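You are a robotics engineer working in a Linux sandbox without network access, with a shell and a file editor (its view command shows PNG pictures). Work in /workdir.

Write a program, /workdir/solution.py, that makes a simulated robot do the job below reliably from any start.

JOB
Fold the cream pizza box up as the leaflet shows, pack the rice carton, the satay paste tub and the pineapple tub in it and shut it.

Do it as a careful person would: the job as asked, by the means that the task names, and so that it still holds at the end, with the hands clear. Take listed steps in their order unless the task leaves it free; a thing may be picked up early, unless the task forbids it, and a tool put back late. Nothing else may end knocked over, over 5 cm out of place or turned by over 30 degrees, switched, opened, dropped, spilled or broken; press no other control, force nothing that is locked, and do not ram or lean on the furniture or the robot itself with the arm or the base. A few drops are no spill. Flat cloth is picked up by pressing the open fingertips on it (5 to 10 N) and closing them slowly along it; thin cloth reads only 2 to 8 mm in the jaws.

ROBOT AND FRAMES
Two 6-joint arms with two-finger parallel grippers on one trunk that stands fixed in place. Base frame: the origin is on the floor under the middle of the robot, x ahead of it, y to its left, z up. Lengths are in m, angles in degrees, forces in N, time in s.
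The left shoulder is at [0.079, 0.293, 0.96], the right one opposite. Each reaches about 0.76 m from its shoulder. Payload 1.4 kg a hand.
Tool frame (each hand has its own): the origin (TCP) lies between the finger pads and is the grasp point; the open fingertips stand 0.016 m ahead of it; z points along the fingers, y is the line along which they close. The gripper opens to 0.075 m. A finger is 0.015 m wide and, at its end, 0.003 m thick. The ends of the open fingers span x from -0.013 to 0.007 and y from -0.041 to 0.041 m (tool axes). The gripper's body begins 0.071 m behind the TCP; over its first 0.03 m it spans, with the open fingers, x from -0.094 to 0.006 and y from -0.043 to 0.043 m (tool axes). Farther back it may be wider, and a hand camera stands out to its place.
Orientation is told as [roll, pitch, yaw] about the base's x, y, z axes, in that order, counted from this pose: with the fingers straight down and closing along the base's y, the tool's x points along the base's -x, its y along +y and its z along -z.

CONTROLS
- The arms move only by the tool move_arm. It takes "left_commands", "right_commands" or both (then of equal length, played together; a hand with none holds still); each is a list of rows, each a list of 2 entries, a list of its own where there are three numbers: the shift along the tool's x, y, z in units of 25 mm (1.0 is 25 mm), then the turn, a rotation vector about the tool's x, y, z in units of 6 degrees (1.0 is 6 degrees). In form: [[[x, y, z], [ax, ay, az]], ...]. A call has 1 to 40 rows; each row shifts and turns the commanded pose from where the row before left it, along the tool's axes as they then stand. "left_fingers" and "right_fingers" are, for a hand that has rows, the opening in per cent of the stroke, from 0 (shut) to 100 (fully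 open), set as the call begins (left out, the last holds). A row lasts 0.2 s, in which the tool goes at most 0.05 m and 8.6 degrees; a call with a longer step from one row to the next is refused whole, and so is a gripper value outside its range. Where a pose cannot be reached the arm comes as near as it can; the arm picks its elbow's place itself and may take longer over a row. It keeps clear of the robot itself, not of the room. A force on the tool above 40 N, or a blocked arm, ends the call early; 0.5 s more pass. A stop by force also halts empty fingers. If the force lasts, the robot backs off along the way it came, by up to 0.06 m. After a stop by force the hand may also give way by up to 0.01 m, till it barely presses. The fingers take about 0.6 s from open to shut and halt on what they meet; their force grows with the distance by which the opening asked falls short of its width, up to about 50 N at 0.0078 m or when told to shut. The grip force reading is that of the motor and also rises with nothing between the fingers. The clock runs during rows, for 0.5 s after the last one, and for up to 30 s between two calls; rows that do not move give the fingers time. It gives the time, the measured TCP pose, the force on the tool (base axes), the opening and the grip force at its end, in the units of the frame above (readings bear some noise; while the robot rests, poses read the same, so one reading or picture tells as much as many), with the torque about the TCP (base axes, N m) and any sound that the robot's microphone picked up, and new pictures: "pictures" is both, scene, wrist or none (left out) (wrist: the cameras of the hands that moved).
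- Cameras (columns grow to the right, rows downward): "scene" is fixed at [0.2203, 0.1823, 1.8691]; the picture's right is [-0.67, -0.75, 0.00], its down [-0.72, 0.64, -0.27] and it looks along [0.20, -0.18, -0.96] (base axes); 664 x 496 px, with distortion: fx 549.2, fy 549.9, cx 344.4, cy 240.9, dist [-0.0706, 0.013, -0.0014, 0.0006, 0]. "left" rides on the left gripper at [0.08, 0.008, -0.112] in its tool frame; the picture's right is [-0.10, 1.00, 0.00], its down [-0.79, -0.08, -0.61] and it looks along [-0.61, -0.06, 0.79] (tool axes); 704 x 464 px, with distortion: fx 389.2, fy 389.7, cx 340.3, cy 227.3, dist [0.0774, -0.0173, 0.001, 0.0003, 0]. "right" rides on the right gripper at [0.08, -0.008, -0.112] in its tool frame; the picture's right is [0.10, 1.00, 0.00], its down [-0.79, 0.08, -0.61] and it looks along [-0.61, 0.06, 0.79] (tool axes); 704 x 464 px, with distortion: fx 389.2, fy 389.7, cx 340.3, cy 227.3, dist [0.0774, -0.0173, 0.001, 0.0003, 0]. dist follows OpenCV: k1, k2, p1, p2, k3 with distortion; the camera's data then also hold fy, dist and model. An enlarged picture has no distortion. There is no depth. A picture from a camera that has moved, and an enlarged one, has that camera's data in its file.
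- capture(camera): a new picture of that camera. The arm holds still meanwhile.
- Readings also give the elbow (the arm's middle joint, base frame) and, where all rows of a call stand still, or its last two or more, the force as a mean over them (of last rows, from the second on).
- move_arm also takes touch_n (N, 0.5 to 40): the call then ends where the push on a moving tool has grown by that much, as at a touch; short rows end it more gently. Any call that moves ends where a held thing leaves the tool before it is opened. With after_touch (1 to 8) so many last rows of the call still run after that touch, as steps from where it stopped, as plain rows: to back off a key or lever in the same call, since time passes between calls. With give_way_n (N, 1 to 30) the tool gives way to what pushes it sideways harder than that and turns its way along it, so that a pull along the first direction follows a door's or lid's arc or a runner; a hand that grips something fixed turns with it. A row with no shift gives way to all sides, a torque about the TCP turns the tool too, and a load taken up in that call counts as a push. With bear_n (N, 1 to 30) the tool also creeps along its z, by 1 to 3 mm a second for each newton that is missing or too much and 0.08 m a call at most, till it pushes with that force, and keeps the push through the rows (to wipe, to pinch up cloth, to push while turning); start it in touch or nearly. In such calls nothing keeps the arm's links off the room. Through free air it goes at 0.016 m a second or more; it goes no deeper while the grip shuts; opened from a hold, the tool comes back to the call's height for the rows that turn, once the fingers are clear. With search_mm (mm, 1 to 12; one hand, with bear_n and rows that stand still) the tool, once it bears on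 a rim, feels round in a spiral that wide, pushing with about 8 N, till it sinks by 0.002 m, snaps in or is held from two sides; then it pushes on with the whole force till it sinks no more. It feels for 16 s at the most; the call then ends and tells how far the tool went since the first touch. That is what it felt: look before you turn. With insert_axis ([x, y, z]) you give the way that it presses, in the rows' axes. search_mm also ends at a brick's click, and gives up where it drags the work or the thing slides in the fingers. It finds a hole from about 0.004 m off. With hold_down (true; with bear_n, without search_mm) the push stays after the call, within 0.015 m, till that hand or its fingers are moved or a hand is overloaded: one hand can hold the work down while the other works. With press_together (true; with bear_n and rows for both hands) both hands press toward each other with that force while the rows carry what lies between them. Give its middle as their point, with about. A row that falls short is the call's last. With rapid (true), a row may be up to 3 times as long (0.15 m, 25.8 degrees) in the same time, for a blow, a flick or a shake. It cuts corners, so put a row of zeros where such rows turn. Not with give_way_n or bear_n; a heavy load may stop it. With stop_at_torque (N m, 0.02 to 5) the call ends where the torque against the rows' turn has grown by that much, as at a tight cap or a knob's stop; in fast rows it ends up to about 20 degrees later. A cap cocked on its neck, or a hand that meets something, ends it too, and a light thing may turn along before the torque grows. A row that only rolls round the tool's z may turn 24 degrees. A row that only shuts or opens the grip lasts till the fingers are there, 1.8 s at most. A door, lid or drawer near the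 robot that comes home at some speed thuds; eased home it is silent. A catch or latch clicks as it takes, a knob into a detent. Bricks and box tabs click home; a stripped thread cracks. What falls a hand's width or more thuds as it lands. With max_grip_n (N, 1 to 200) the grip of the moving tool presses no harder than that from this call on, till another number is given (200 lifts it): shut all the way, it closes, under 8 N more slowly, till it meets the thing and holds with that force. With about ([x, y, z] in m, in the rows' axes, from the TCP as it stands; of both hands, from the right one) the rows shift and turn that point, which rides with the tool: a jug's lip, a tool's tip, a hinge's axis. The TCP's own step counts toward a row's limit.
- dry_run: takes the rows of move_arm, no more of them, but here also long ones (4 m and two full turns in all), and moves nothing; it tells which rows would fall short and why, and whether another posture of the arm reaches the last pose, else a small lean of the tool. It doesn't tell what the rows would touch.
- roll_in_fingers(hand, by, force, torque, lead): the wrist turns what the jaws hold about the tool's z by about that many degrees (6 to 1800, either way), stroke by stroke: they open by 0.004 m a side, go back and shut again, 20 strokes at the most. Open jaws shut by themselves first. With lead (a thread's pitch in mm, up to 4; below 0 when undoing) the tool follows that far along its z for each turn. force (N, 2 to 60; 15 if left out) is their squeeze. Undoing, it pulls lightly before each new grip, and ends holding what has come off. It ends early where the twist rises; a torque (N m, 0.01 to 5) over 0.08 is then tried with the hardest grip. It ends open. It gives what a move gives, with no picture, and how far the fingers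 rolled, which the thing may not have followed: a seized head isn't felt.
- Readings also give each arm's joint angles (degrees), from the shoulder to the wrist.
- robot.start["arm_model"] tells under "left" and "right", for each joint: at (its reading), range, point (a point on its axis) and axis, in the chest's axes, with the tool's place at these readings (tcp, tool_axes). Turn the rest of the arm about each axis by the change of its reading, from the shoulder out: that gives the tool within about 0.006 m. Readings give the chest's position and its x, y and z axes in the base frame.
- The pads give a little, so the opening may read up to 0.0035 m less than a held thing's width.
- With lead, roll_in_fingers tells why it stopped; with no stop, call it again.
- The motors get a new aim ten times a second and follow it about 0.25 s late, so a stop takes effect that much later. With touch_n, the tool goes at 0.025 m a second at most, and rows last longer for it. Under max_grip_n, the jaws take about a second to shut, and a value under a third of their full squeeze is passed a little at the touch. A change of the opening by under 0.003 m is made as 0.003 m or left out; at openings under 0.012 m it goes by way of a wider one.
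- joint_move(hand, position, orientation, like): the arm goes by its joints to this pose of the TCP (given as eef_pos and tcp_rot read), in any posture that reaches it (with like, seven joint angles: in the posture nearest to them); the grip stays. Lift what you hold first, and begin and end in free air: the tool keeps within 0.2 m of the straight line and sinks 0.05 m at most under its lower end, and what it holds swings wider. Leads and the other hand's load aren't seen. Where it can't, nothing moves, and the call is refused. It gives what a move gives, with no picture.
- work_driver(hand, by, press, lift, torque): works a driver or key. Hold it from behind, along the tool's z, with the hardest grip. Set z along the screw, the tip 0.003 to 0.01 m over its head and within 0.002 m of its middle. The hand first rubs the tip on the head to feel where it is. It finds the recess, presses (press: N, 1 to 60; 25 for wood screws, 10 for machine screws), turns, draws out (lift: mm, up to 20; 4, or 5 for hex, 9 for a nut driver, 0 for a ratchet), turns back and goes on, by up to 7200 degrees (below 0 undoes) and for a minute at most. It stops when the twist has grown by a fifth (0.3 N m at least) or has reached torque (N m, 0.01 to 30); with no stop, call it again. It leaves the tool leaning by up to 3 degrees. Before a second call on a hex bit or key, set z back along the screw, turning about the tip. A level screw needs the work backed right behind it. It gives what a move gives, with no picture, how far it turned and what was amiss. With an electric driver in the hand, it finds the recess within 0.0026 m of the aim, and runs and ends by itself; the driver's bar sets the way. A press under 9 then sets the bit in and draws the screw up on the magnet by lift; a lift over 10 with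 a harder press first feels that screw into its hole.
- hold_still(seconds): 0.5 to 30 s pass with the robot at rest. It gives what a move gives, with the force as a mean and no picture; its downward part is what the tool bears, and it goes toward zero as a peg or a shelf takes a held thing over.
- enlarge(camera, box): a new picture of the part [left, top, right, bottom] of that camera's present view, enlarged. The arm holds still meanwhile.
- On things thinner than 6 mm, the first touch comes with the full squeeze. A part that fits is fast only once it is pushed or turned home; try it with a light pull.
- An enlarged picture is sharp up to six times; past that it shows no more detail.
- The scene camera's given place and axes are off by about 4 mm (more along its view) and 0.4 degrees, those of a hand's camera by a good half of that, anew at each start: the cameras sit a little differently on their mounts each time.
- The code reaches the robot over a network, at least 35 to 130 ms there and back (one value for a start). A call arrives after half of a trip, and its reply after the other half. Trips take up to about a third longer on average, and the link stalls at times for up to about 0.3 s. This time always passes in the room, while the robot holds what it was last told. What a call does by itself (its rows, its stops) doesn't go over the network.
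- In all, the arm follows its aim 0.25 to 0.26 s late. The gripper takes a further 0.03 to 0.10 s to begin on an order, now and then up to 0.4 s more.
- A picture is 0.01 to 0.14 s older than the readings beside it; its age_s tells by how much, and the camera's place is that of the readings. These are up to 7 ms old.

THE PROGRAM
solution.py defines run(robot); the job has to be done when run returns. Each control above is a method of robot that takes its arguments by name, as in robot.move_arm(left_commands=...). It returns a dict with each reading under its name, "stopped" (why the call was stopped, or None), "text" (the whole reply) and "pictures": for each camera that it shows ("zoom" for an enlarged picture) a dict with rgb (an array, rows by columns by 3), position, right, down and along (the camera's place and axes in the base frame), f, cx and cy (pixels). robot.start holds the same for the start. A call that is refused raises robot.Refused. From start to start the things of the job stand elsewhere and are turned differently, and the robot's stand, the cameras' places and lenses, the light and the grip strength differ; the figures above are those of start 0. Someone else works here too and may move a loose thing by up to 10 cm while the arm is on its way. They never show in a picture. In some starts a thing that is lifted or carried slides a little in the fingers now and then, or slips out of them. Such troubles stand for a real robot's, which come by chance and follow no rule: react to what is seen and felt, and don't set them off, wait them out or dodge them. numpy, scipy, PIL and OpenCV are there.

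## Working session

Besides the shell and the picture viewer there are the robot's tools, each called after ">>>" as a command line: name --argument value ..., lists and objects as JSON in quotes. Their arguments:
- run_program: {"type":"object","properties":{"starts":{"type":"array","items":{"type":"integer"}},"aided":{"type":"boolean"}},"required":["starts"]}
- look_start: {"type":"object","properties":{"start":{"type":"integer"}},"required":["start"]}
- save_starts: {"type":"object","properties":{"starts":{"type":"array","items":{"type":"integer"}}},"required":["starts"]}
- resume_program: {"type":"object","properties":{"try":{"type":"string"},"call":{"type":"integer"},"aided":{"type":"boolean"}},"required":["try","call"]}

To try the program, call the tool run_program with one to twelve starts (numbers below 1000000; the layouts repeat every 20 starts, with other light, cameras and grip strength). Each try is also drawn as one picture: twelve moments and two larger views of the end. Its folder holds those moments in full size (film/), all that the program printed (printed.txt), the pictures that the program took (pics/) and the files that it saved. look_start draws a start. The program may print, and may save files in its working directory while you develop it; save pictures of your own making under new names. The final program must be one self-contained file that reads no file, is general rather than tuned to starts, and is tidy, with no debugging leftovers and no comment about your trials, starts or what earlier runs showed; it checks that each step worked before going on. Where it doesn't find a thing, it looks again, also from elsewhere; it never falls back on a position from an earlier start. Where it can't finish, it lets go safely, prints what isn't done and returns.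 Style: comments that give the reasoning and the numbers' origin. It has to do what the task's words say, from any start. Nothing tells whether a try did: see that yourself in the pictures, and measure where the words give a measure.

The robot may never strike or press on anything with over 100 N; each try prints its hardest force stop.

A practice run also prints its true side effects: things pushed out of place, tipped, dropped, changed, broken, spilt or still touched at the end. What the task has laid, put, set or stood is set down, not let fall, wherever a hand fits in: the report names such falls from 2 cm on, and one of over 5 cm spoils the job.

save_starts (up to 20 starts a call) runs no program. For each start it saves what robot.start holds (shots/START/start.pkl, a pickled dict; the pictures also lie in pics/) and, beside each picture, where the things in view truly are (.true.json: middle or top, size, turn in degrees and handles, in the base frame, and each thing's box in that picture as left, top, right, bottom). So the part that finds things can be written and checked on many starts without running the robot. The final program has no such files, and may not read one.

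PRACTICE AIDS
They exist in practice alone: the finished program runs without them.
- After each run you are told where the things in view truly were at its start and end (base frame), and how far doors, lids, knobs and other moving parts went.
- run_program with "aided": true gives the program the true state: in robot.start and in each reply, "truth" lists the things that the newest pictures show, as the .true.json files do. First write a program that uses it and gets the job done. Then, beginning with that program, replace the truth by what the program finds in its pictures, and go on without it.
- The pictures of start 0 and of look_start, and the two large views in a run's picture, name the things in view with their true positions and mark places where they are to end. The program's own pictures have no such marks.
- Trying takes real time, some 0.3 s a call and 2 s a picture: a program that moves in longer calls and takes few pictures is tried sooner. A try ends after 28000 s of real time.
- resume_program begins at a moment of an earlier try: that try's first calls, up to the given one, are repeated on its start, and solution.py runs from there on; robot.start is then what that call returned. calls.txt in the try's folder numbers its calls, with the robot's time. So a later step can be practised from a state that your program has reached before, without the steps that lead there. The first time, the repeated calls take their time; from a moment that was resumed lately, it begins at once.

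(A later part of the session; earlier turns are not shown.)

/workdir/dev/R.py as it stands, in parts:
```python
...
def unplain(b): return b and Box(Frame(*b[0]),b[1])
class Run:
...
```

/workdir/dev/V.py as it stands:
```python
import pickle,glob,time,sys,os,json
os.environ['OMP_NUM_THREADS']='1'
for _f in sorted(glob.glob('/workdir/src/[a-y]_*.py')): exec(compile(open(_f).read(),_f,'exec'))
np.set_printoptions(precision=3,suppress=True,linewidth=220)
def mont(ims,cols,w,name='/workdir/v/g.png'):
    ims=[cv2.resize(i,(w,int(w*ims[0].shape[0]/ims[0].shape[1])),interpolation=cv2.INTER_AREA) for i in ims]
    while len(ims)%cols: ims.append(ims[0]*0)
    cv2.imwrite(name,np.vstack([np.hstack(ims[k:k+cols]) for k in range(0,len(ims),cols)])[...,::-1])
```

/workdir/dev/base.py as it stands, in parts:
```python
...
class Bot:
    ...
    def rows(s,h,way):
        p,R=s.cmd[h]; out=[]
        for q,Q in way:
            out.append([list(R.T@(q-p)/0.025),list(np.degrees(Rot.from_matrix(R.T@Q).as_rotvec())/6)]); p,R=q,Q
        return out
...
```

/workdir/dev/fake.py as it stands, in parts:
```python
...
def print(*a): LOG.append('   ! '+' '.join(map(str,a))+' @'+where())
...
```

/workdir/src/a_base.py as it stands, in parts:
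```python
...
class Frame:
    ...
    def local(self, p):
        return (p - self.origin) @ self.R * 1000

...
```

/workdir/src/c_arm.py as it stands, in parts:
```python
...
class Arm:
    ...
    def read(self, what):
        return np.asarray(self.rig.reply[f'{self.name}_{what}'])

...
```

```bash
cd /workdir; cat > /tmp/lk.py <<'E'
exec(open('/workdir/dev/R.py').read())
import sys,glob,re
np.set_printoptions(precision=0,suppress=True,linewidth=200)
for name in sys.argv[1:]:
    r=Run(name); prev=None; out=[]
    for m in r.recs:
        if m['kind']=='view' and m['truth']: B=unplain(m['truth']); est=unplain(m['box']) if m['box'] else None
        if m['kind']=='move' and 'lock_front' in m['tag'] and 'glance' not in m['tag'] and 'approach' not in m['tag']:
            for n in m['poses']:
                d=m['arms'][n]; R=m['poses'][n][-1][1]; F=B.frame
                if 'seat' in m['tag'] and m['options'].get(n+'_fingers')==0 and m['options'].get('max_grip_n',200)==200 and d['force'][2]>0:
                    if prev and 'seat' not in prev[0]: out.append(f"\n  {prev[1]}")
                    out.append(f" | pinch {F.local(d['now'])} gap {d['gap']*1000:.0f}"); prev=('seat','')
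                elif 'lead' in m['tag']: prev=(m['tag'],f"{m['call']} {n[0]} last {F.local(d['now'])} z {(R[:,2]@F.R*10).round()} err {F.local(est.frame.origin)[:2]} s {B['side-']:.0f} {B['side+']:.0f} fe {B['front ear-']:.0f} {B['front ear+']:.0f} FTI {B['front']:.0f} {B['top']:.0f} {B['inner']:.0f}")
    print(name,''.join(out))
E
python3 /tmp/lk.py 099_start{0,1,2,3,5,6,8} 094_start{4,7,10,12,14,1,5} 2>&1 | cut -c1-260
```

```text
099_start0 
  778 r last [-37. -75.  16.] z [ 4.  1. -9.] err [0. 1.] s 92 82 fe 102 93 FTI 56 52 2 | pinch [-32. -79.  19.] gap 18 | pinch [-31. -79.  22.] gap 16 | pinch [-28. -81.  25.] gap 13
  826 r last [-47. -74.  11.] z [ 5.  1. -9.] err [1. 2.] s 92 82 fe 90 87 FTI 56 57 53 | pinch [-39. -77.  14.] gap 42 | pinch [-38. -77.  15.] gap 42 | pinch [-38. -77.  16.] gap 42
  879 r last [-45. -71.   7.] z [ 5. -0. -9.] err [1. 1.] s 92 82 fe 90 85 FTI 55 17 71 | pinch [-38. -81.   8.] gap 2
  938 r last [-46. -87.  10.] z [ 5.  0. -9.] err [1. 0.] s 90 81 fe 91 92 FTI 23 28 70 | pinch [-39. -89.  12.] gap 45 | pinch [-38. -86.  17.] gap 45 | pinch [-36. -83.  26.] gap 45
099_start1 
  623 r last [-37. -77.  17.] z [ 3. -0. -9.] err [ 1. -1.] s 90 82 fe 89 85 FTI 52 54 4 | pinch [-32. -81.  20.] gap 12 | pinch [-33. -84.  18.] gap 10
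099_start2 
  612 r last [-10. -77.   5.] z [  0.  -0. -10.] err [0. 0.] s 90 83 fe 89 93 FTI 52 54 2 | pinch [-10. -85.   5.] gap 8
  671 r last [-12. -77.   5.] z [  0.   0. -10.] err [-0.  0.] s 90 88 fe 90 90 FTI 90 76 103 | pinch [-13. -85.   7.] gap 8
099_start3 
  735 r last [-40. -77.   9.] z [ 4.  1. -9.] err [ 1. -1.] s 90 85 fe 90 84 FTI 52 58 20 | pinch [-34. -83.  13.] gap 10
  827 r last [-46. -75.  13.] z [ 4.  1. -9.] err [0. 0.] s 90 85 fe 90 84 FTI 52 54 60 | pinch [-39. -75.  16.] gap 40 | pinch [-39. -75.  17.] gap 40 | pinch [-38. -75.  19.] gap 40
099_start5 
  650 r last [ -9. -75.  14.] z [  0.  -0. -10.] err [1. 0.] s 90 87 fe 87 89 FTI 51 52 8 | pinch [ -9. -81.  17.] gap 8
099_start6 
  822 r last [-39. -74.  16.] z [ 4.  1. -9.] err [1. 0.] s 90 84 fe 89 83 FTI 52 54 2 | pinch [-33. -79.  20.] gap 17 | pinch [-32. -80.  24.] gap 15 | pinch [-29. -81.  28.] gap 13
  873 r last [-44. -79.  13.] z [ 4.  1. -9.] err [ 2. -2.] s 90 84 fe 90 83 FTI 52 58 50 | pinch [-38. -80.  15.] gap 43 | pinch [-37. -80.  16.] gap 43 | pinch [-36. -79.  19.] gap 43
  924 r last [-47. -84.  10.] z [ 4.  1. -9.] err [0. 1.] s 91 84 fe 90 82 FTI 49 21 68 | pinch [-41. -85.  13.] gap 44 | pinch [-40. -84.  15.] gap 44 | pinch [-38. -79.  24.] gap 44
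  973 r last [-47. -82.   6.] z [ 4.  1. -9.] err [1. 2.] s 91 84 fe 90 82 FTI 44 21 68 | pinch [-40. -84.   9.] gap 44 | pinch [-39. -83.  11.] gap 44 | pinch [-38. -79.  13.] gap 44
099_start8 
  590 r last [ -8. -77.  18.] z [ 4.  1. -9.] err [ 1. -0.] s 90 86 fe 88 90 FTI 53 52 2 | pinch [ -2. -81.  20.] gap 18 | pinch [  0. -81.  21.] gap 17 | pinch [  2. -82.  25.] gap 14
  638 r last [-15. -83.  13.] z [ 4.  1. -9.] err [ 1. -0.] s 90 86 fe 88 89 FTI 54 58 47 | pinch [ -8. -84.  15.] gap 41 | pinch [ -8. -83.  16.] gap 41 | pinch [ -7. -82.  17.] gap 41
  689 r last [-17. -85.  10.] z [ 4.  1. -9.] err [1. 0.] s 90 85 fe 87 83 FTI 47 26 65 | pinch [ -9. -86.  13.] gap 43 | pinch [ -8. -84.  16.] gap 43 | pinch [ -6. -80.  27.] gap 43
  739 r last [-42. -86.   9.] z [ 4.  0. -9.] err [ 1. -0.] s 89 85 fe 86 87 FTI 46 25 65 | pinch [-33. -85.  13.] gap 2
094_start4 
  583 r last [-37. -75.  15.] z [  0.   0. -10.] err [1. 0.] s 90 82 fe 87 87 FTI 51 54 2 | pinch [-38. -82.  18.] gap 8
094_start7 
  879 r last [ -7. -77.  17.] z [  2.   0. -10.] err [ 2. -2.] s 90 81 fe 89 85 FTI 53 53 4 | pinch [ -1. -83.  21.] gap 8
094_start10 
  571 r last [ -8. -75.  11.] z [ -0.  -0. -10.] err [-1.  0.] s 90 82 fe 87 90 FTI 54 54 2 | pinch [ -8. -83.  14.] gap 9
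094_start12 
  561 r last [-11. -73.  13.] z [  2.   0. -10.] err [-1.  0.] s 82 80 fe 88 91 FTI 53 37 2 | pinch [ -4. -82.  16.] gap 8
094_start14 
  508 r last [-10. -76.  13.] z [ -0.  -0. -10.] err [ 1. -1.] s 87 83 fe 92 91 FTI 53 48 2 | pinch [-10. -83.  15.] gap 8
094_start1 
094_start5 
```

```bash
cd /workdir; cat dev/fl | head -20; grep -E '^\[(6[4-8][0-9]) ' runs/099_start9/log.txt | sed -E 's/ +/ /g; s/\[0\.[0-9]+ 0\.[0-9]+ +-?[0-9.]+ +-?[0-9.]+ *\]//; s/be[-+]-?[0-9]+//g' | cut -c1-150; echo; grep -E '^\[(5[1-5][0-9]) ' runs/099_start8/log.txt | sed -E 's/ +/ /g; s/\[0\.[0-9]+ 0\.[0-9]+ +-?[0-9.]+ +-?[0-9.]+ *\]//; s/be[-+]-?[0-9]+//g' | cut -c1-150
```

```text
#!/usr/bin/env python3
# fl RUN a b : compact film log
import sys,glob,re
d=sorted(glob.glob(f'/workdir/runs/{sys.argv[1]}*'))[0]; a,b=int(sys.argv[2]),int(sys.argv[3]); last={}; lp=None; prev=''
for l in open(d+'/log.txt'):
    m=re.match(r'\[(\d+) (\d+)\]\s*\. play (.*) \[([^\]]*)\] ?(.*)',l)
    if not m or not a<=int(m.group(1))<=b: continue
    now={k:int(v) for k,v in re.findall(r'(s[-+]|fe[-+]|be[-+]|w[-+]|fl|[FTIBL])(-?\d+)',m.group(5))}; p=[float(x) for x in m.group(4).split()]
    ch={k:now.get(k,0) for k in {**last,**now} if abs(now.get(k,0)-last.get(k,0))>=2}; last.update(ch)
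    mv=lp is None or max(abs(p[0]-lp[0]),abs(p[1]-lp[1]),abs(p[2]-lp[2])/1000)>.0015
    if mv: lp=p
    t=re.sub(r'\s+',' ',m.group(3).replace('.','')).replace('[ ','[').replace('-0 ','0 ').replace('aim ','').replace(' now ','>').replace(' F ','F')
    if ch or mv or len(sys.argv)>4: print(m.group(1),t,f'@{p[0]*1000:.0f},{p[1]*1000:.0f},{p[2]:.0f}' if mv else '',' '.join(f'{k}{v}' for k,v in ch.items()))
[641 921] . play r aim [ -10. -194. 31.] now [ -8. -193. 33.] F [ 1. 0. -0.] [ 0.374 0.177 -2.795 0. ] F27 B2 L-2 s-83 fe-88  s+75 fe+84 
[645 930] . play r aim [ -9. -114. 84.] now [ -9. -100. 88.] F [-2. -4. -0.] [ 0.374 0.177 -2.795 0. ] F79 T6 I5 B2 L-2 s-83 fe-88  s+75 fe+86 
[647 931] . play r aim [ -9. -84. 84.] now [ -9. -75. 88.] F [-2. -7. -0.] [ 0.374 0.177 -2.795 0. ] F91 T10 I8 B2 L-2 s-83 fe-98  s+75 fe+93 
[649 932] . play r aim [ -9. -84. 84.] now [ -9. -77. 85.] F [-1. -4. 0.] [ 0.374 0.177 -2.795 0. ] F91 T9 I8 B2 L-2 s-83 fe-98  s+75 fe+93 
[651 933] . play r aim [ -9. -84. 84.] now [ -8. -80. 86.] F [0. 0. 2.] [ 0.374 0.177 -2.795 0. ] F91 T7 I6 B2 L-2 s-83 fe-98  s+75 fe+93 
[653 934] . play r aim [ -9. -70. 80.] now [ -9. -72. 82.] F [ 1. -0. 2.] [ 0.374 0.177 -2.795 0. ] F92 T13 I11 B2 L-2 s-83 fe-112  s+75 fe+99 
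[655 935] . play r aim [ -9. -58. 76.] now [ -9. -59. 75.] F [-0. -6. 2.] [ 0.374 0.177 -2.795 0. ] F95 T28 I13 B2 L-2 s-80 fe-127  s+75 fe+109 
[657 936] . play r aim [ -9. -52. 68.] now [ -9. -53. 66.] F [-2. -6. 4.] [ 0.374 0.177 -2.795 0. ] F95 T45 I13 B2 L-2 s-79 fe-126  s+75 fe+111 
[659 937] . play r aim [ -9. -52. 59.] now [ -9. -50. 58.] F [2. 0. 7.] [ 0.374 0.177 -2.795 0. ] F95 T60 I13 B2 L-2 s-79 fe-120  s+79 fe+119 
[661 938] . play r aim [ -9. -57. 50.] now [ -6. -53. 56.] F [-1. 1. 9.] [ 0.374 0.177 -2.795 0. ] F94 T61 I14 B2 L-2 s-80 fe-120  s+80 fe+120 
[663 939] . play r aim [ -9. -57. 50.] now [ -6. -54. 56.] F [0. 1. 8.] [ 0.374 0.177 -2.795 0. ] F94 T62 I14 B2 L-2 s-80 fe-120  s+80 fe+120 
[665 940] . play r aim [ -9. -57. 50.] now [ -7. -54. 55.] F [1. 2. 9.] [ 0.374 0.177 -2.795 0. ] F94 T62 I14 B2 L-2 s-80 fe-121  s+80 fe+120 
[667 941] . play r aim [ -9. -60. 40.] now [ -7. -54. 53.] F [ 1. 2. 13.] [ 0.374 0.176 -2.795 0. ] F94 T64 I14 B2 L-2 s-81 fe-121  s+81 fe+121 
[669 942] . play r aim [ -9. -60. 40.] now [ -7. -55. 52.] F [-2. -1. 17.] [ 0.374 0.176 -2.795 0. ] F94 T64 I15 B2 L-2 s-81 fe-122  s+81 fe+121 
[671 943] . play r aim [ -9. -60. 40.] now [ -7. -55. 52.] F [-1. 2. 18.] [ 0.374 0.176 -2.795 0. ] F94 T65 I15 B2 L-2 s-82 fe-122  s+82 fe+122 
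[674 950] . play r aim [ -10. -113. 105.] now [ -11. -113. 97.] F [0. 1. 0.] [ 0.374 0.176 -2.795 0. ] F54 T39 I2 B2 L-2 s-84 fe-92  s+82 fe+85 
[676 952] . play l aim [ 1. 29. 33.] now [-0. 28. 30.] F [0. 1. 0.] [ 0.374 0.176 -2.625 0. ] F54 T39 I2 B2 L-2 s-84 fe-92  s+82 fe+85 
[678 954] . play r aim [ -6. -113. 128.] now [ -6. -114. 123.] F [-0. -1. 0.] [ 0.374 0.176 -2.625 0. ] F54 T39 I2 B2 L-2 s-84 fe-92  s+82 fe+85 
[680 955] . play r aim [-101. -104. 146.] now [ -95. -105. 144.] F [-0. -1. 0.] [ 0.374 0.176 -2.625 0. ] F54 T39 I2 B2 L-2 s-84 fe-92  s+82 fe+85 
[683 957] . play l aim [ 0. 28. 80.] now [-0. 27. 78.] F [-2. 0. 0.] [ 0.374 0.176 -2.625 0. ] F54 T39 I2 B2 L-2 s-84 fe-92  s+82 fe+85 
[685 960] . play l aim [-61. 51. 158.] now [-62. 51. 160.] F [0. 0. 1.] [ 0.374 0.176 -2.625 0. ] F54 T39 I2 B2 L-2 s-84 fe-92  s+82 fe+85 
[687 960] true [ 0.374 0.176 -2.625 0. ] F54 T39 I2 B2 L-2 s-84 fe-92  s+82 fe+85  | err 0.2 -0.7 -0.0 0.0 cpu 1.5
[687 960] curl_front mem 298
[689 968] . play l aim [ 0. 54. 43.] now [ 2. 55. 48.] F [ 2. -0. -0.] [ 0.374 0.176 -2.625 0. ] F54 T39 I2 B2 L-2 s-84 fe-92  s+82 fe+85 

[510 756] . play r aim [-40. -84. 84.] now [-37. -72. 92.] F [-1. -7. 1.]  F92 T11 I10 s-80 fe-97  s+79 fe+97 
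[512 757] . play r aim [-40. -84. 84.] now [-37. -73. 92.] F [-0. -2. 2.]  F92 T11 I10 s-80 fe-97  s+79 fe+97 
[514 757] . play r aim [-40. -84. 84.] now [-38. -77. 87.] F [ 1. -1. 2.]  F92 T9 I8 s-80 fe-96  s+79 fe+96 
[516 758] . play r aim [-40. -69. 80.] now [-40. -71. 80.] F [-2. -8. 3.]  F93 T14 I12 s-80 fe-108  s+79 fe+107 
[518 759] . play r aim [-40. -58. 76.] now [-40. -60. 73.] F [-3. -8. 3.]  F94 T33 I13 s-80 fe-112  s+79 fe+111 
[520 760] . play r aim [-40. -58. 76.] now [-40. -59. 73.] F [ 0. -2. 2.]  F94 T35 I13 s-80 fe-112  s+79 fe+111 
[522 761] . play r aim [-40. -58. 76.] now [-40. -59. 73.] F [-1. -4. 2.]  F94 T35 I12 s-80 fe-112  s+79 fe+111 
[524 762] . play r aim [-40. -51. 67.] now [-40. -55. 66.] F [-1. -5. 4.]  F94 T48 I12 s-80 fe-112  s+79 fe+111 
[526 763] . play r aim [-40. -51. 67.] now [-40. -53. 64.] F [-1. -4. 4.]  F94 T52 I12 s-80 fe-112  s+79 fe+111 
[528 764] . play r aim [-40. -51. 67.] now [-40. -53. 61.] F [ 0. -6. 2.]  F94 T57 I12 s-80 fe-112  s+79 fe+111 
[530 765] . play r aim [-40. -52. 58.] now [-40. -53. 59.] F [ 0. -1. 5.]  F94 T59 I13 s-80 fe-112  s+80 fe+112 
[532 766] . play r aim [-40. -57. 50.] now [-38. -55. 53.] F [2. 2. 8.]  F92 T69 I14 s-84 fe-113  s+84 fe+114 
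[534 767] . play r aim [-40. -57. 50.] now [-39. -55. 52.] F [-2. -3. 8.]  F92 T70 I14 s-84 fe-113  s+84 fe+114 
[536 768] . play r aim [-40. -57. 50.] now [-38. -55. 52.] F [0. 1. 8.]  F92 T70 I14 s-84 fe-113  s+84 fe+114 
[538 769] . play r aim [-40. -61. 40.] now [-38. -59. 43.] F [-0. 1. 12.]  F88 T89 I14 s-90 fe-90  s+92 fe+108 
[540 770] . play r aim [-40. -61. 40.] now [-40. -59. 43.] F [-1. -0. 11.]  F88 T89 I14 s-90 fe-90  s+92 fe+108 
[542 770] . play r aim [-40. -61. 40.] now [-39. -60. 42.] F [-0. -0. 10.]  F88 T89 I14 s-90 fe-90  s+92 fe+108 
[545 777] . play r aim [ -40. -113. 105.] now [ -39. -114. 99.] F [-1. -0. -0.]  F53 T52 I2 s-90 fe-88  s+86 fe+90 
[547 779] . play l aim [-0. 28. 32.] now [-1. 29. 29.] F [ 2. -0. -1.]  F53 T52 I2 s-90 fe-88  s+86 fe+90 
[549 780] . play r aim [ -34. -114. 130.] now [ -37. -116. 127.] F [ 0. 1. -1.]  F53 T52 I2 s-90 fe-88  s+86 fe+90 
[551 783] . play r aim [ -67. -173. 121.] now [ -68. -172. 124.] F [1. 0. 1.]  F53 T52 I2 s-90 fe-88  s+86 fe+90 
[554 785] . play l aim [-1. 29. 78.] now [-4. 29. 75.] F [ 1. -2. -1.]  F53 T52 I2 s-90 fe-88  s+86 fe+90 
[556 790] . play l aim [-66. 58. 120.] now [-67. 57. 120.] F [0. 0. 0.]  F53 T52 I2 s-90 fe-88  s+86 fe+90 
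[558 790] true  F53 T52 I2 s-90 fe-88  s+86 fe+90  | err 1.1 -0.5 -0.4 -0.6 s--10 fe--13 cpu 1.0
[558 790] lock_front mem 286
```

```bash
cd /workdir; cat src/k_place.py; sed -n 1,60p src/b_box.py
```

```text
# ------------------------------------------------------------------------------------------------- moving the box

def over_table(box):
    """How far (m) the box's middle has to lie inside the table's edge: by its base, and by most of its near side as
    long as that has yet to be creased."""
    return 0.094 if box['side-'] > 8 else 0.11


def between(start, goal, step=0.012):
    count = int(max(norm(goal.place[:2] - start.place[:2]) / step, abs(goal.place - start.place)[2:].max() / 3)) + 2
    return [Frame(*place) for place in np.linspace(start.place, goal.place, count)]


def fits(bench, box, spare=0.012):
    return bench.room.inside(box.frame.origin) > over_table(box) + spare and bench.room.box_gap(box) > spare


def sweeps_clear(bench, box, goal):
    least = min(0.008, bench.room.box_gap(box) - 0.002)
    return all(bench.room.box_gap(box.put(frame)) > least for frame in between(box.frame, goal, 0.02))


def places(bench, box, yaws, tilts=(0,), near=0.3, spare=0.012, strain=None):
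    """Frames where the box fits, with their cost, cheapest first: both arms do best midway between their shoulders,
    0.32 m ahead of them. near weighs the distance from where the box is; the first of the yaws is preferred.
    strain gives a further cost for many frames at once."""
    spots = A(grid(np.arange(0.32, 0.5, 0.01), np.arange(-0.02, 0.3, 0.0125), yaws, tilts))
    spots = spots[:, bench.room.inside(Frame(*spots).origin) > over_table(box) + spare]
    samples = box.frame.local(thinned(box.cloud(), 0.05))
    x, y, yaw, _ = spots = spots[:, bench.room.gap(Frame(*col(spots)).at(samples)).min(1) > spare]
    cost = 100 * (np.hypot(x - 0.385, 0.6 * (y - 0.05)) + near * norm(np.c_[x, y] - box.frame.place[:2]))
    cost += 0.1 * abs(yaw - yaws[0]) + (strain(Frame(*spots)) if strain and len(x) else 0)
    for i in np.argsort(cost)[:np.isfinite(cost).sum()]:
        if fits(bench, box.put(Frame(*spots[:, i])), spare):
            yield Frame(*spots[:, i]), cost[i]


def best_place(bench, box, plan, candidates, most, enough):
    """Of up to most places, unlike each other, the one where plan comes cheapest. Stops when enough of them do."""
    tried, good = [], []
    for frame, cost in candidates:
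        if all(abs((frame.place - other.place) / [0.025, 0.03, 6, 5]).max() > 1 for other in tried):
            tried.append(frame)
            try:
                good.append((plan(bench, box.put(frame))[0].cost + 0.5 * cost, len(tried), frame))
            except NoWay:
                pass
            if len(tried) == most or len(good) == enough:
                break
    if not good:
        raise NoWay('there is no place on the table where the arms can do it')
    return min(good)[2]


FLAT_YAWS = (-4, -11, 3)    # with the lid toward the left arm and the front toward the right one


def make_way_for(bench, plan, yaws):
    """Slides the box to where a plan can be carried out."""
    bring(bench, best_place(bench, bench.box, plan, places(bench, bench.box, yaws), 20, 3))


def planned(bench, plan, *args):
    """The plan for a step on the blank, which is first slid to a better place if the arms cannot do it here."""
    if fits(bench, bench.box, 0.003):
        with suppress(NoWay):
            return plan(bench, bench.box, *args)
    make_way_for(bench, lambda *at: plan(*at, *args), FLAT_YAWS)
    return plan(bench, bench.box, *args)


def drags(arm, bench, frames, spots):
    """Ways to drag the blank with a fingertip. Card slides on the table at half the friction that a pad has on it."""
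    R, lean, place = upright_hands(frames[0], (0, 20, 40), range(0, 360, 45), range(0, 360, 45), range(len(spots)))
    points = A([frame.at(np.c_[spots, [CARD] * len(spots)]) for frame in frames]).swapaxes(0, 1)[place]
    keep = hand_gap(points[:, 0] - R @ TIP, R, 0.0, bench.box.raised()) > 0.01
    travel = np.gradient(points, axis=1)
    forces = 3.7 * travel / col(norm(travel) + 2e-4) - 7 * UP
    on_table = bench.room.inside(points).min(1) > 0.015
    keep, cost = keep & on_table, 0.03 * lean + 0.5 * place
    return Ways(arm, bench.room, R[keep], TIP, points[keep], forces[keep], cost[keep], leave=(-1, 0.03 * UP))


def plan_slide(bench, goal):
    """One finger only shifts the blank; to turn it takes one on the lid and one at the front."""
    frames = between(bench.box.frame, goal)
    if goal.place[2] == bench.box.frame.place[2]:
        return [cheapest(*(drags(arm, bench, frames, [(0, 0), (-45, 45), (-45, -45)]) for arm in bench.arms))]
    front = [(0, -110), (-45, -110)] if bench.box['front'] < 3 else []
    return pair([(drags(bench.left, bench, frames, [(0, 215), (0, 160), (-45, 160)]),
                  drags(bench.right, bench, frames, front + [(0, -30), (-35, -30)]))], together=True)


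def slide(bench, goal):
    """Slides the blank to the goal, or to a stopover from where that can be done."""
    box, here = bench.box, bench.box.frame.place
    goal = Frame(*goal.place[:2], here[2]) if abs(goal.place[2] - here[2]) < 3.5 else goal
    offsets = np.stack(grid(*[np.arange(-0.06, 0.16, 0.02)] * 2), -1)
    stopovers = [Frame(*goal.place[:2] + d, yaw) for d in offsets[np.argsort(norm(offsets))]
                 for yaw in {here[2], goal.place[2]} if norm(goal.place[:2] + d - here[:2]) > 0.025 or yaw != here[2]]
    for leg in [goal] + stopovers:
        if bench.room.inside(leg.origin) > 0.05 and bench.room.box_gap(box.put(leg)) > 0.008 and \
                sweeps_clear(bench, box, leg) and sweeps_clear(bench, box.put(leg), goal):
            try:
                ways = plan_slide(bench, leg)
                break
            except NoWay:
                continue
    else:
        raise NoWay('the blank cannot be slid to where the arms can work on it')
    for way in ways:
        bench.approach(way)
        way.arm.busy = True
    bench.confirm(ways[0].arm)
    for way in ways:
        way.arm.move(way.aims[0].off(0.008 * UP))
        way.arm.settle(1)
    bench.rig.move({w.arm: [w.aims[0].off(), w.aims[0].off(force=-7 * UP)] for w in ways}, {}, 0.004)
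    bench.rig.move({w.arm: w.aims for w in ways}, {}, 0.049)
    for way in ways:
        way.arm.lead(way.aims[-1:])
        way.arm.busy = False
    bench.box = box.put(leg)
    bench.rig.move({w.arm: [w.aims[-1].off(force=-4 * UP), w.aims[-1].off(), w.exit] for w in ways}, {}, 0.012)
    bench.look()


def bring(bench, goal):
    for attempt in range(5):
        off = abs(bench.box.frame.place - goal.place)
        if norm(off[:2]) < 0.008 + 0.004 * attempt and off[2] < 3.5 + attempt and fits(bench, bench.box, 0.004):
            return
        slide(bench, goal)

# ----------------------------------------------------------------------------------------------------- the box
# The blank's die line, measured in enlarged pictures (mm, flat frame). "-" is the side at x < 0.

CARD = 3.0                  # thickness, mm
WALL = 45.0                 # from a wall's crease to its top, mm


class Panel:
    """One flat piece of the blank: it turns about axis through pivot, and folds up for angles above 0."""

    def __init__(self, parent, pivot, axis, outline):
        self.parent, self.pivot, self.axis, self.outline = parent, A([*pivot, CARD / 2]), axis, A(outline, float)
        along = unit(np.roll(self.outline, -1, 0) - self.outline)
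        self.normals = np.c_[along[:, 1], -along[:, 0]]
        self.offsets = dot(self.normals, self.outline)
        low, high = self.outline.min(0), self.outline.max(0)
        inner = np.stack(grid(*(np.arange(a + 3.5, b, 8) for a, b in zip(low, high))), -1)
        self.inner = inner[self.depth(inner) > 0]
        rim = [np.linspace(a, b, int(norm(b - a) / 4) + 1, endpoint=False)
               for a, b in zip(self.outline, np.roll(self.outline, -1, 0))]
        points = np.vstack([self.inner] + rim)
        self.points = np.c_[points, np.full(len(points), CARD / 2)]

    def depth(self, flat):
        """How far these points lie inside the outline (below 0: outside)."""
        return (self.offsets - flat[..., :2] @ self.normals.T).min(-1)


def _panels():
    def mirrored(half):
        return half + [(-x, y) for x, y in half[::-1]]

    panels = {
        'base': Panel(None, (0, 0), X, mirrored([(81.5, -86.5), (81.5, 86.5)])),
        'front': Panel('base', (0, -86.5), -X, mirrored([(83, -131.5), (83, -92), (81.5, -86.5)])),
        'top': Panel('front', (0, -131.5), -X, mirrored([(78.7, -138.5), (78.7, -131.5)])),
        'inner': Panel('top', (0, -138.5), -X, mirrored([(75.8, -181.5), (78.7, -138.5)])),
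        'back': Panel('base', (0, 86.5), X, mirrored([(81.5, 86.5), (81.5, 131.5)])),
        'lid': Panel('back', (0, 131.5), X, mirrored([(77.5, 131.5), (77.5, 294.6)])),
        'flap': Panel('lid', (0, 294.6), X, mirrored([(72, 294.6), (60.5, 331)]))}
    for s, mark in ((-1, '-'), (1, '+')):
        def sided(points):
            return [(s * x, y) for x, y in points][::s]

        panels['side' + mark] = Panel('base', (s * 81.5, 0), -s * Y, sided(
            [(81.5, -83.5), (126.3, -83.5), (126.3, 83.5), (81.5, 83.5)]))
        panels['front ear' + mark] = Panel('side' + mark, (0, -83.3), -X, sided(
            [(84.5, -142), (115, -142), (124.7, -122), (124.7, -83.5), (84.5, -83.5)]))
        panels['back ear' + mark] = Panel('side' + mark, (0, 83.3), X, sided(
            [(84.5, 83.5), (124.7, 83.5), (124.7, 115.5), (115, 135.3), (84.5, 135.3)]))
        panels['wing' + mark] = Panel('lid', (s * 77, 0), -s * Y, sided(
            [(77, 138), (84.5, 139.3), (92, 144.3), (99, 152.5), (106.5, 164.3), (113.7, 178.7), (113.7, 273),
             (77, 286.7)]))
    return panels


PANELS = _panels()
CREASES = list(PANELS)[1:]
MARK = {-1: '-', 1: '+'}
```

```bash
cd /workdir; grep -E 'raise_side|fold_ear' runs/099_start9/log.txt | head -8; python3 - <<'E'
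exec(open('/workdir/dev/R.py').read())
np.set_printoptions(precision=0,suppress=True,linewidth=200)
for name in ('099_start9','099_start5'):
    r=Run(name); rows=[]
    for m in r.recs:
        if m['kind']=='view' and m['truth']: B=unplain(m['truth'])
        if m['kind']=='move' and 'raise_side' in m['tag'] and ('lead' in m['tag'] or 'raise_side/push' in m['tag']):
            for n in m['poses']:
                d=m['arms'][n]; R=m['poses'][n][-1][1]; F=B.frame
                rows.append((m['tag'],f"{m['call']} {n[0]} aim {F.local(d['aim'])} now {F.local(d['now'])} F {d['force']@F.R} ft {d['ft']@F.R} z {(R[:,2]@F.R*10).round()} y {(R[:,1]@F.R*10).round()} x {(R[:,0]@F.R*10).round()}"))
    for i,(t,s) in enumerate(rows):
        if any('raise_side/push' in u[0] for u in rows[i:i+7:3]): print(s)
    print()
E
grep -n "class Pads" -A22 src/i_ways.py
```

```text
[175 329] raise_side 1 mem 265
[221 377]    ~ fold_tray/raise_side/lead/push/play stopped in row 1 (right hand): the arm was blocked (hand on something outside); the commanded pose is now the measured one []
[223 380]    ~ fold_tray/raise_side/lead/push/play stopped in row 6 (right hand): the arm was blocked (hand on something outside); the commanded pose is now the measured one []
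[225 384]    ~ fold_tray/raise_side/lead/push/play stopped in row 6 (right hand): the arm was blocked (hand on something outside); the commanded pose is now the measured one []
[227 387]    ~ fold_tray/raise_side/lead/push/play stopped in row 6 (right hand): the arm was blocked (hand on something outside); the commanded pose is now the measured one []
[229 395]    ~ fold_tray/raise_side/push/play stopped in row 25 (right hand): the arm was blocked (hand on something outside); the commanded pose is now the measured one []
[241 411] raise_side -1 mem 265
[303 480] raise_side -1 mem 265
223 r aim [ 44. -45.   2.] now [ 72. -36.  18.] F [-1.  0. -7.] ft [ 0. -0. -1.] z [-3.  5. -8.] y [-9.  0.  3.] x [-2. -9. -5.]
224 l aim [14. 15.  3.] now [15. 18.  5.] F [  4.  -0. -22.] ft [-4. -1. 24.] z [  1.   1. -10.] y [-8.  6.  0.] x [-6. -8. -1.]
226 l aim [14. 15.  3.] now [16. 18.  5.] F [  4.  -0. -22.] ft [-5. -0. 26.] z [  1.   1. -10.] y [-8.  6.  0.] x [-6. -8. -1.]
227 r aim [ 44. -45.   2.] now [ 76. -47.   9.] F [-1.  0. -7.] ft [ 1.  0. -1.] z [-3.  5. -8.] y [-9.  0.  4.] x [-2. -9. -5.]
229 r aim [ 45. -45.   7.] now [ 72. -52.   5.] F [ -4.   0. -18.] ft [ 1.  0. -1.] z [-4.  3. -9.] y [-9.  1.  4.] x [-3. -9. -3.]
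230 l aim [14. 15.  3.] now [17. 20.  5.] F [  4.  -0. -22.] ft [-5. -1. 26.] z [  1.   1. -10.] y [-8.  6.  0.] x [-6. -8. -1.]
288 l aim [-46.  65.  13.] now [-54.  65.  14.] F [ 3. -0. -7.] ft [-4.  0.  2.] z [  1.  -0. -10.] y [-10.   1.  -1.] x [ -1. -10.   0.]
291 l aim [-45.  65.   2.] now [-54.  65.   3.] F [ 1. -0. -7.] ft [-5.  2.  9.] z [  0.  -0. -10.] y [-10.   1.  -0.] x [ -1. -10.   0.]
294 l aim [-45.  65.   7.] now [-53.  66.   3.] F [  4.  -0. -18.] ft [-7.  2. 20.] z [  0.   1. -10.] y [-10.   1.  -0.] x [ -1. -10.  -1.]
393 r aim [-46. -45.   5.] now [-56. -44.  17.] F [ 1.  0. -7.] ft [-7. -9. 18.] z [ 1.  4. -9.] y [-10.   0.  -1.] x [ 1. -9. -4.]
396 r aim [-46. -45.   2.] now [-56. -44.  16.] F [ 1.  0. -7.] ft [-5. -6. 18.] z [ 1.  4. -9.] y [-10.  -0.  -1.] x [ 1. -9. -4.]
399 r aim [-46. -45.   7.] now [-52. -47.  10.] F [  4.   0. -18.] ft [-5. -1. 22.] z [  1.   2. -10.] y [-10.  -0.  -1.] x [  0. -10.  -2.]

202 l aim [45. 66.  6.] now [61. 62. 12.] F [-1. -0. -7.] ft [6. 2. 9.] z [-2. -6. -7.] y [ 9.  0. -3.] x [-2.  8. -6.]
203 l aim [45. 66.  6.] now [60. 62. 12.] F [-1. -0. -7.] ft [7. 1. 9.] z [-3. -6. -7.] y [ 9.  0. -4.] x [-3.  8. -6.]
205 r aim [ 15. -64.   3.] now [ 18. -67.  -0.] F [  4.   0. -22.] ft [-8. -2. 24.] z [ -2.   1. -10.] y [-9. -5.  1.] x [ 4. -9. -2.]
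206 l aim [45. 66.  2.] now [39. 66.  1.] F [-1. -0. -7.] ft [ 8. -1.  5.] z [-3. -6. -7.] y [ 9.  1. -4.] x [-3.  8. -6.]
208 l aim [46. 66.  6.] now [52. 62.  6.] F [ -4.  -0. -18.] ft [0. 1. 0.] z [-3. -5. -8.] y [ 9.  1. -4.] x [-3.  9. -4.]
209 r aim [ 15. -64.   3.] now [ 16. -66.  -0.] F [  4.   0. -22.] ft [-7. -2. 25.] z [ -2.   1. -10.] y [-9. -5.  1.] x [ 4. -9. -2.]
301 r aim [ 46. -20.  13.] now [ 58. -18.  21.] F [-3. -0. -7.] ft [ 4. -1.  8.] z [-2.  4. -9.] y [-10.   1.   3.] x [-2. -9. -4.]
304 r aim [ 45. -20.   2.] now [ 57. -17.  19.] F [-1. -0. -7.] ft [ 1. -4. 12.] z [-2.  4. -9.] y [-10.   1.   3.] x [-2. -9. -4.]
307 r aim [ 46. -20.   7.] now [ 51. -21.  11.] F [ -4.  -0. -18.] ft [ 4. -0. 19.] z [-3.  3. -9.] y [-9.  1.  4.] x [ -2. -10.  -2.]
357 r aim [-46. -20.  11.] now [-53. -20.  20.] F [ 2.  0. -7.] ft [-4. -5. 15.] z [ 1.  5. -9.] y [-10.   1.  -1.] x [ 0. -9. -5.]
360 r aim [-45. -20.   2.] now [-51. -19.  16.] F [ 1.  0. -7.] ft [-3. -7. 20.] z [ 1.  5. -9.] y [-10.   0.  -1.] x [ 0. -9. -5.]
363 r aim [-46. -20.   6.] now [-48. -22.  11.] F [  4.   0. -18.] ft [-6. -2. 23.] z [ 1.  3. -9.] y [-10.   1.  -1.] x [ -0. -10.  -3.]

15:class Pads:
16-    """Candidate postures in which one finger's pad faces along the level direction d.
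17-
18-    tilt: how far the fingers point along d; lean: how far the hand leans aside, camera low; place: a free number.
19-    """
20-
21-    def __init__(self, d, opening, tilts, leans, places=(0,), sides=(-1, 1)):
22-        self.tilt, self.lean, side, self.place = grid(tilts, leans, sides, places)
23-        z, x = d * col(sind(self.tilt)) - UP * col(cosd(self.tilt)), col(side) * np.cross(UP, d)
24-        c, s = col(cosd(self.lean)), col(sind(self.lean))
25-        self.R = axes(z * c - x * s, x * c + z * s)
26-        self.tip = np.c_[0.005 * np.sign(self.lean), -np.sign(self.R[:, :, 1] @ d) * opening / 2, 0.015 + 0 * side]
27-
28-
29-class Way:
30-    """One arm's part in a step: it comes through the air to hover, works through the aims and ends at exit."""
31-
32-    def __init__(self, arm, opening, aims, cost, bodies, number):
33-        self.arm, self.opening, self.cost, self.bodies, self.number = arm, opening, cost, bodies, number
34-        self.hover, *self.aims, self.exit = aims
35-
36-
37-class Ways:
```

```bash
cd /workdir; for s in 0 1 2 3 5 6 8 9; do dev/lg 099_start$s 100 | grep -E 'raise_side|fold_ear|~.*raise' | sed -E 's/-> [-0-9]+,[-0-9]+,[-0-9]+(,[-0-9]+)?//g; s/\[([0-9]+) [0-9]+\]/\1/; s/~ fold_tray.raise_side[a-z\/]* stopped.*blocked \(hand on something outside\) \[\]/B/; s/ +/ /g; s/raise_side/RS/; s/fold_ear//' | tr '\n' ';' | cut -c1-600; echo; done
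```

```text
176 RS 1 s+82;235 RS -1 s-95 fe--43 be--43;297  front ear+ s+76 fe+93;330  front ear- s-83 fe-102;370  back ear+ be+90;405  back ear- be-90;

192 RS 1 s+82;247 RS -1 s-94 fe--42 be--42;302  front ear+ s+76 fe+85;340  front ear- fe-5;383  front ear- s-89 fe-92;418  back ear+ be+91;455  back ear- be-91;

178 RS 1;229 B s+83;241 RS -1 s-94 fe--42 be--42;301  front ear+ s+78 fe+94;334  front ear- fe-5;375  front ear- s-88 fe-90;408  back ear+ s+74 be+91;444  back ear- be-90;

149 RS 1 s+58;210 RS 1;302 B s+84 fe+-4 be+-4;314 RS -1 s-94 fe--42 be--42;372  front ear+ s+79 fe+84;408  front ear- fe-5;450  front ear- s-90 fe-90;485  back ear+ be+92;520  back ear-;

152 RS 1;204 B;208 B s+63;220 RS 1;316 RS -1 s-95 fe--44 be--44;372  front ear+ s+80 fe+90;410  front ear- s-84 fe-84;453  back ear+ be+90;494  back ear- s-87 be-94;

275 RS 1;328 B s+84;340 RS -1;372 ~ fold_tray/RS/approach/go/play None ["left short: row 13 (row 13: the arm would meet the robot's body; short by 0.003 m and 2.0 degrees)"] s-51;426 RS -1;504  front ear+ s+79 fe+82;542  front ear- fe-5;584  front ear- s-89 fe-91;619  back ear+ be+92;656  back ear- be-94;

192 RS 1 s+85 fe+-8 be+-8;249 RS -1 s-94 fe--41 be--41;312  front ear+ s+80 fe+90;349  front ear- s-90 fe-80;392  back ear+ be+91;429  back ear- s-79 be-91;

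175 RS 1 ;221 B;223 B;225 B;227 B;229 B s+82;241 RS -1 s-48;303 RS -1;408  front ear+ s+77 fe+85;447  front ear- fe-5;489  front ear- s-89 fe-92;524  back ear+ be+92;564  back ear- s-83 be-90;
```

```bash
cd /workdir; cat dev/ed.py; cat dev/mk; sed -n 76,175p src/i_ways.py
```

```text
def sub(f,*pairs):
    import glob
    p=glob.glob(f'/workdir/src/{f}*.py')[0] if '/' not in f else f; s=open(p).read()
    for a,b in zip(pairs[::2],pairs[1::2]):
        assert s.count(a)>=1,('missing',a[:70]); s=s.replace(a,b)
    open(p,'w').write(s)
def span(f,a,b,new):
    import glob
    p=glob.glob(f'/workdir/src/{f}*.py')[0] if '/' not in f else f; s=open(p).read(); i=s.index(a); j=s.index(b,i+1) if b else len(s)
    open(p,'w').write(s[:i]+new+s[j:])
#!/usr/bin/env python3
# mk [cheat=1] [until=N] [from=NNN_startS:call] [plain=1]
import sys,glob,pickle,base64,py_compile
o=dict(a.split('=') for a in sys.argv[1:]); s=''.join(open(f).read() for f in sorted(glob.glob('/workdir/src/[a-y]_*.py')))
if not o.get('plain'):
    state=None
    if 'from' in o:
        d,c=o['from'].split(':'); d=glob.glob(f'/workdir/runs/{d}')[0]; f=open(d+'/rec.pkl','rb')
        while True:
            try: r=pickle.load(f)
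            except EOFError: break
            if r['kind']=='state' and r['call']==int(c): state=base64.b64encode(r['data']).decode()
        assert state
    s+=open('/workdir/dev/hook.py').read()+f"CHEAT={o.get('cheat',0)}\nUNTIL={o.get('until',99)}\nSTATE={state!r}\nFILM={1 if o.get('film')=='1' else o.get('film',0)!r}\n"
    if 'extra' in o: s+=open(o['extra']).read()
open('/workdir/solution.py','w').write(s); py_compile.compile('/workdir/solution.py',doraise=True); print(len(s.splitlines()),'lines')
        self.arm, self.opening, self.cost, self.bodies, self.numbers = arm, opening, cost[k], bodies[k], i[k]
        self.poses = [v[i[k]] for v in (p, R, forces, tip)]

    def __getitem__(self, k):
        aims = [Aim(*v) for v in zip(*(v[k] for v in self.poses))]
        return Way(self.arm, self.opening, aims, self.cost[k], self.bodies[k], self.numbers[k])


def pair(options, together=False):
    """The cheapest two ways, one for each arm, that keep apart: by 12 mm if possible.

    The second arm stands at its one aim while the first works, unless they move together.
    """
    best, found = 40, None
    for first, second in options:
        last = first.bodies.shape[2] - 1
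        rows = sorted(range(last + 1), key=lambda j: j not in (last - 1, last // 2))
        checks = [(kind, j, j if together else 1) for j in rows for kind in (0, 1)] + [(0, last, -1)]
        for w, own in enumerate(first.cost[:20]):
            left, gap = np.arange(len(second.cost)), np.ones(len(second.cost))
            for kind, j, k in checks + [(None,) * 3]:
                cost = own + second.cost[left] + 1000 * np.maximum(0.012 - gap, 0)
                keep = (cost < best) & (gap > 0.002)
                left, gap, cost = left[keep], gap[keep], cost[keep]
                if not len(left):
                    break
                if kind is None:
                    best, found = cost.min(), (first[w], second[left[cost.argmin()]])
                    found[0].cost = best
                else:
                    gap = np.minimum(gap, arms_gap(second.bodies[left, kind, k], first.bodies[w, kind, j]))
    if not found:
        raise NoWay('the two hands find no room')
    return found


def cheapest(*options):
    options = [ways for ways in options if len(ways.cost)]
    if not options:
        raise NoWay('no posture reaches')
    return min(options, key=lambda ways: ways.cost[0])[0]


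def holds(arm, room, frame, spots, force, card, leans=(0, 15, 30, 45)):
    """Ways to hold the box down with shut fingertips at one of the spots: x, y (mm) and a cost."""
    R, lean, place = upright_hands(frame, leans, range(0, 360, 45), range(0, 360, 30), range(len(spots)))
    x, y, cost = A(spots, float)[place].T
    return Ways(arm, room, R, TIP, frame.at(np.c_[x, y, CARD + 0 * x])[:, None], force, cost + 0.02 * lean,
                card=thinned(card[card[:, 2] > TABLE + 0.005], 0.006), clear=0.005)


@contextmanager
def held_down(bench, hold):
    """One hand presses the box on the table for as long as the other works."""
    arm, aim = hold.arm, hold.aims[0]
    bench.approach(hold)
    bench.confirm(arm)
    arm.move(aim.off(0.008 * UP))
    arm.settle()
    arm.move(aim.off(), aim.off(force=-5 * UP), step=0.004)
    arm.move(aim, step=0.01)
    with bench.staying(arm):
        yield
    arm.move(aim.off(force=-2 * UP), hold.exit, step=0.012)


def catch_edge(bench, way, out, flat):
    """Sets a fingertip down beside a cut edge, on the table if the card lies flat, and brings its pad to bear on it."""
    arm, aim, down = way.arm, way.aims[0], -2.0 * UP * flat
    bench.approach(way)
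    beside = out * ((way.hover.p - aim.p) @ out)
    arm.move(aim.off(beside + 0.008 * UP))
    arm.settle()
    arm.move(aim.off(beside), aim.off(beside, down), step=0.003)
    arm.move(aim.off(force=aim.force + down), step=0.004)


def ease_back(way, to, out):
    """Lets the card spring back slowly as far as aim number to, and leaves it sideways."""
    aims = [aim.off(force=aim.force / 2) for aim in way.aims[:to:-1]]
    way.arm.move(*aims, way.aims[to].off(AWAY * out), way.exit, step=0.02)


BESIDE, AWAY = 0.009, 0.018     # m from an edge at which a finger comes down and goes up: over twice the aiming error
LEANS = (0, 15, 30, 42)
```

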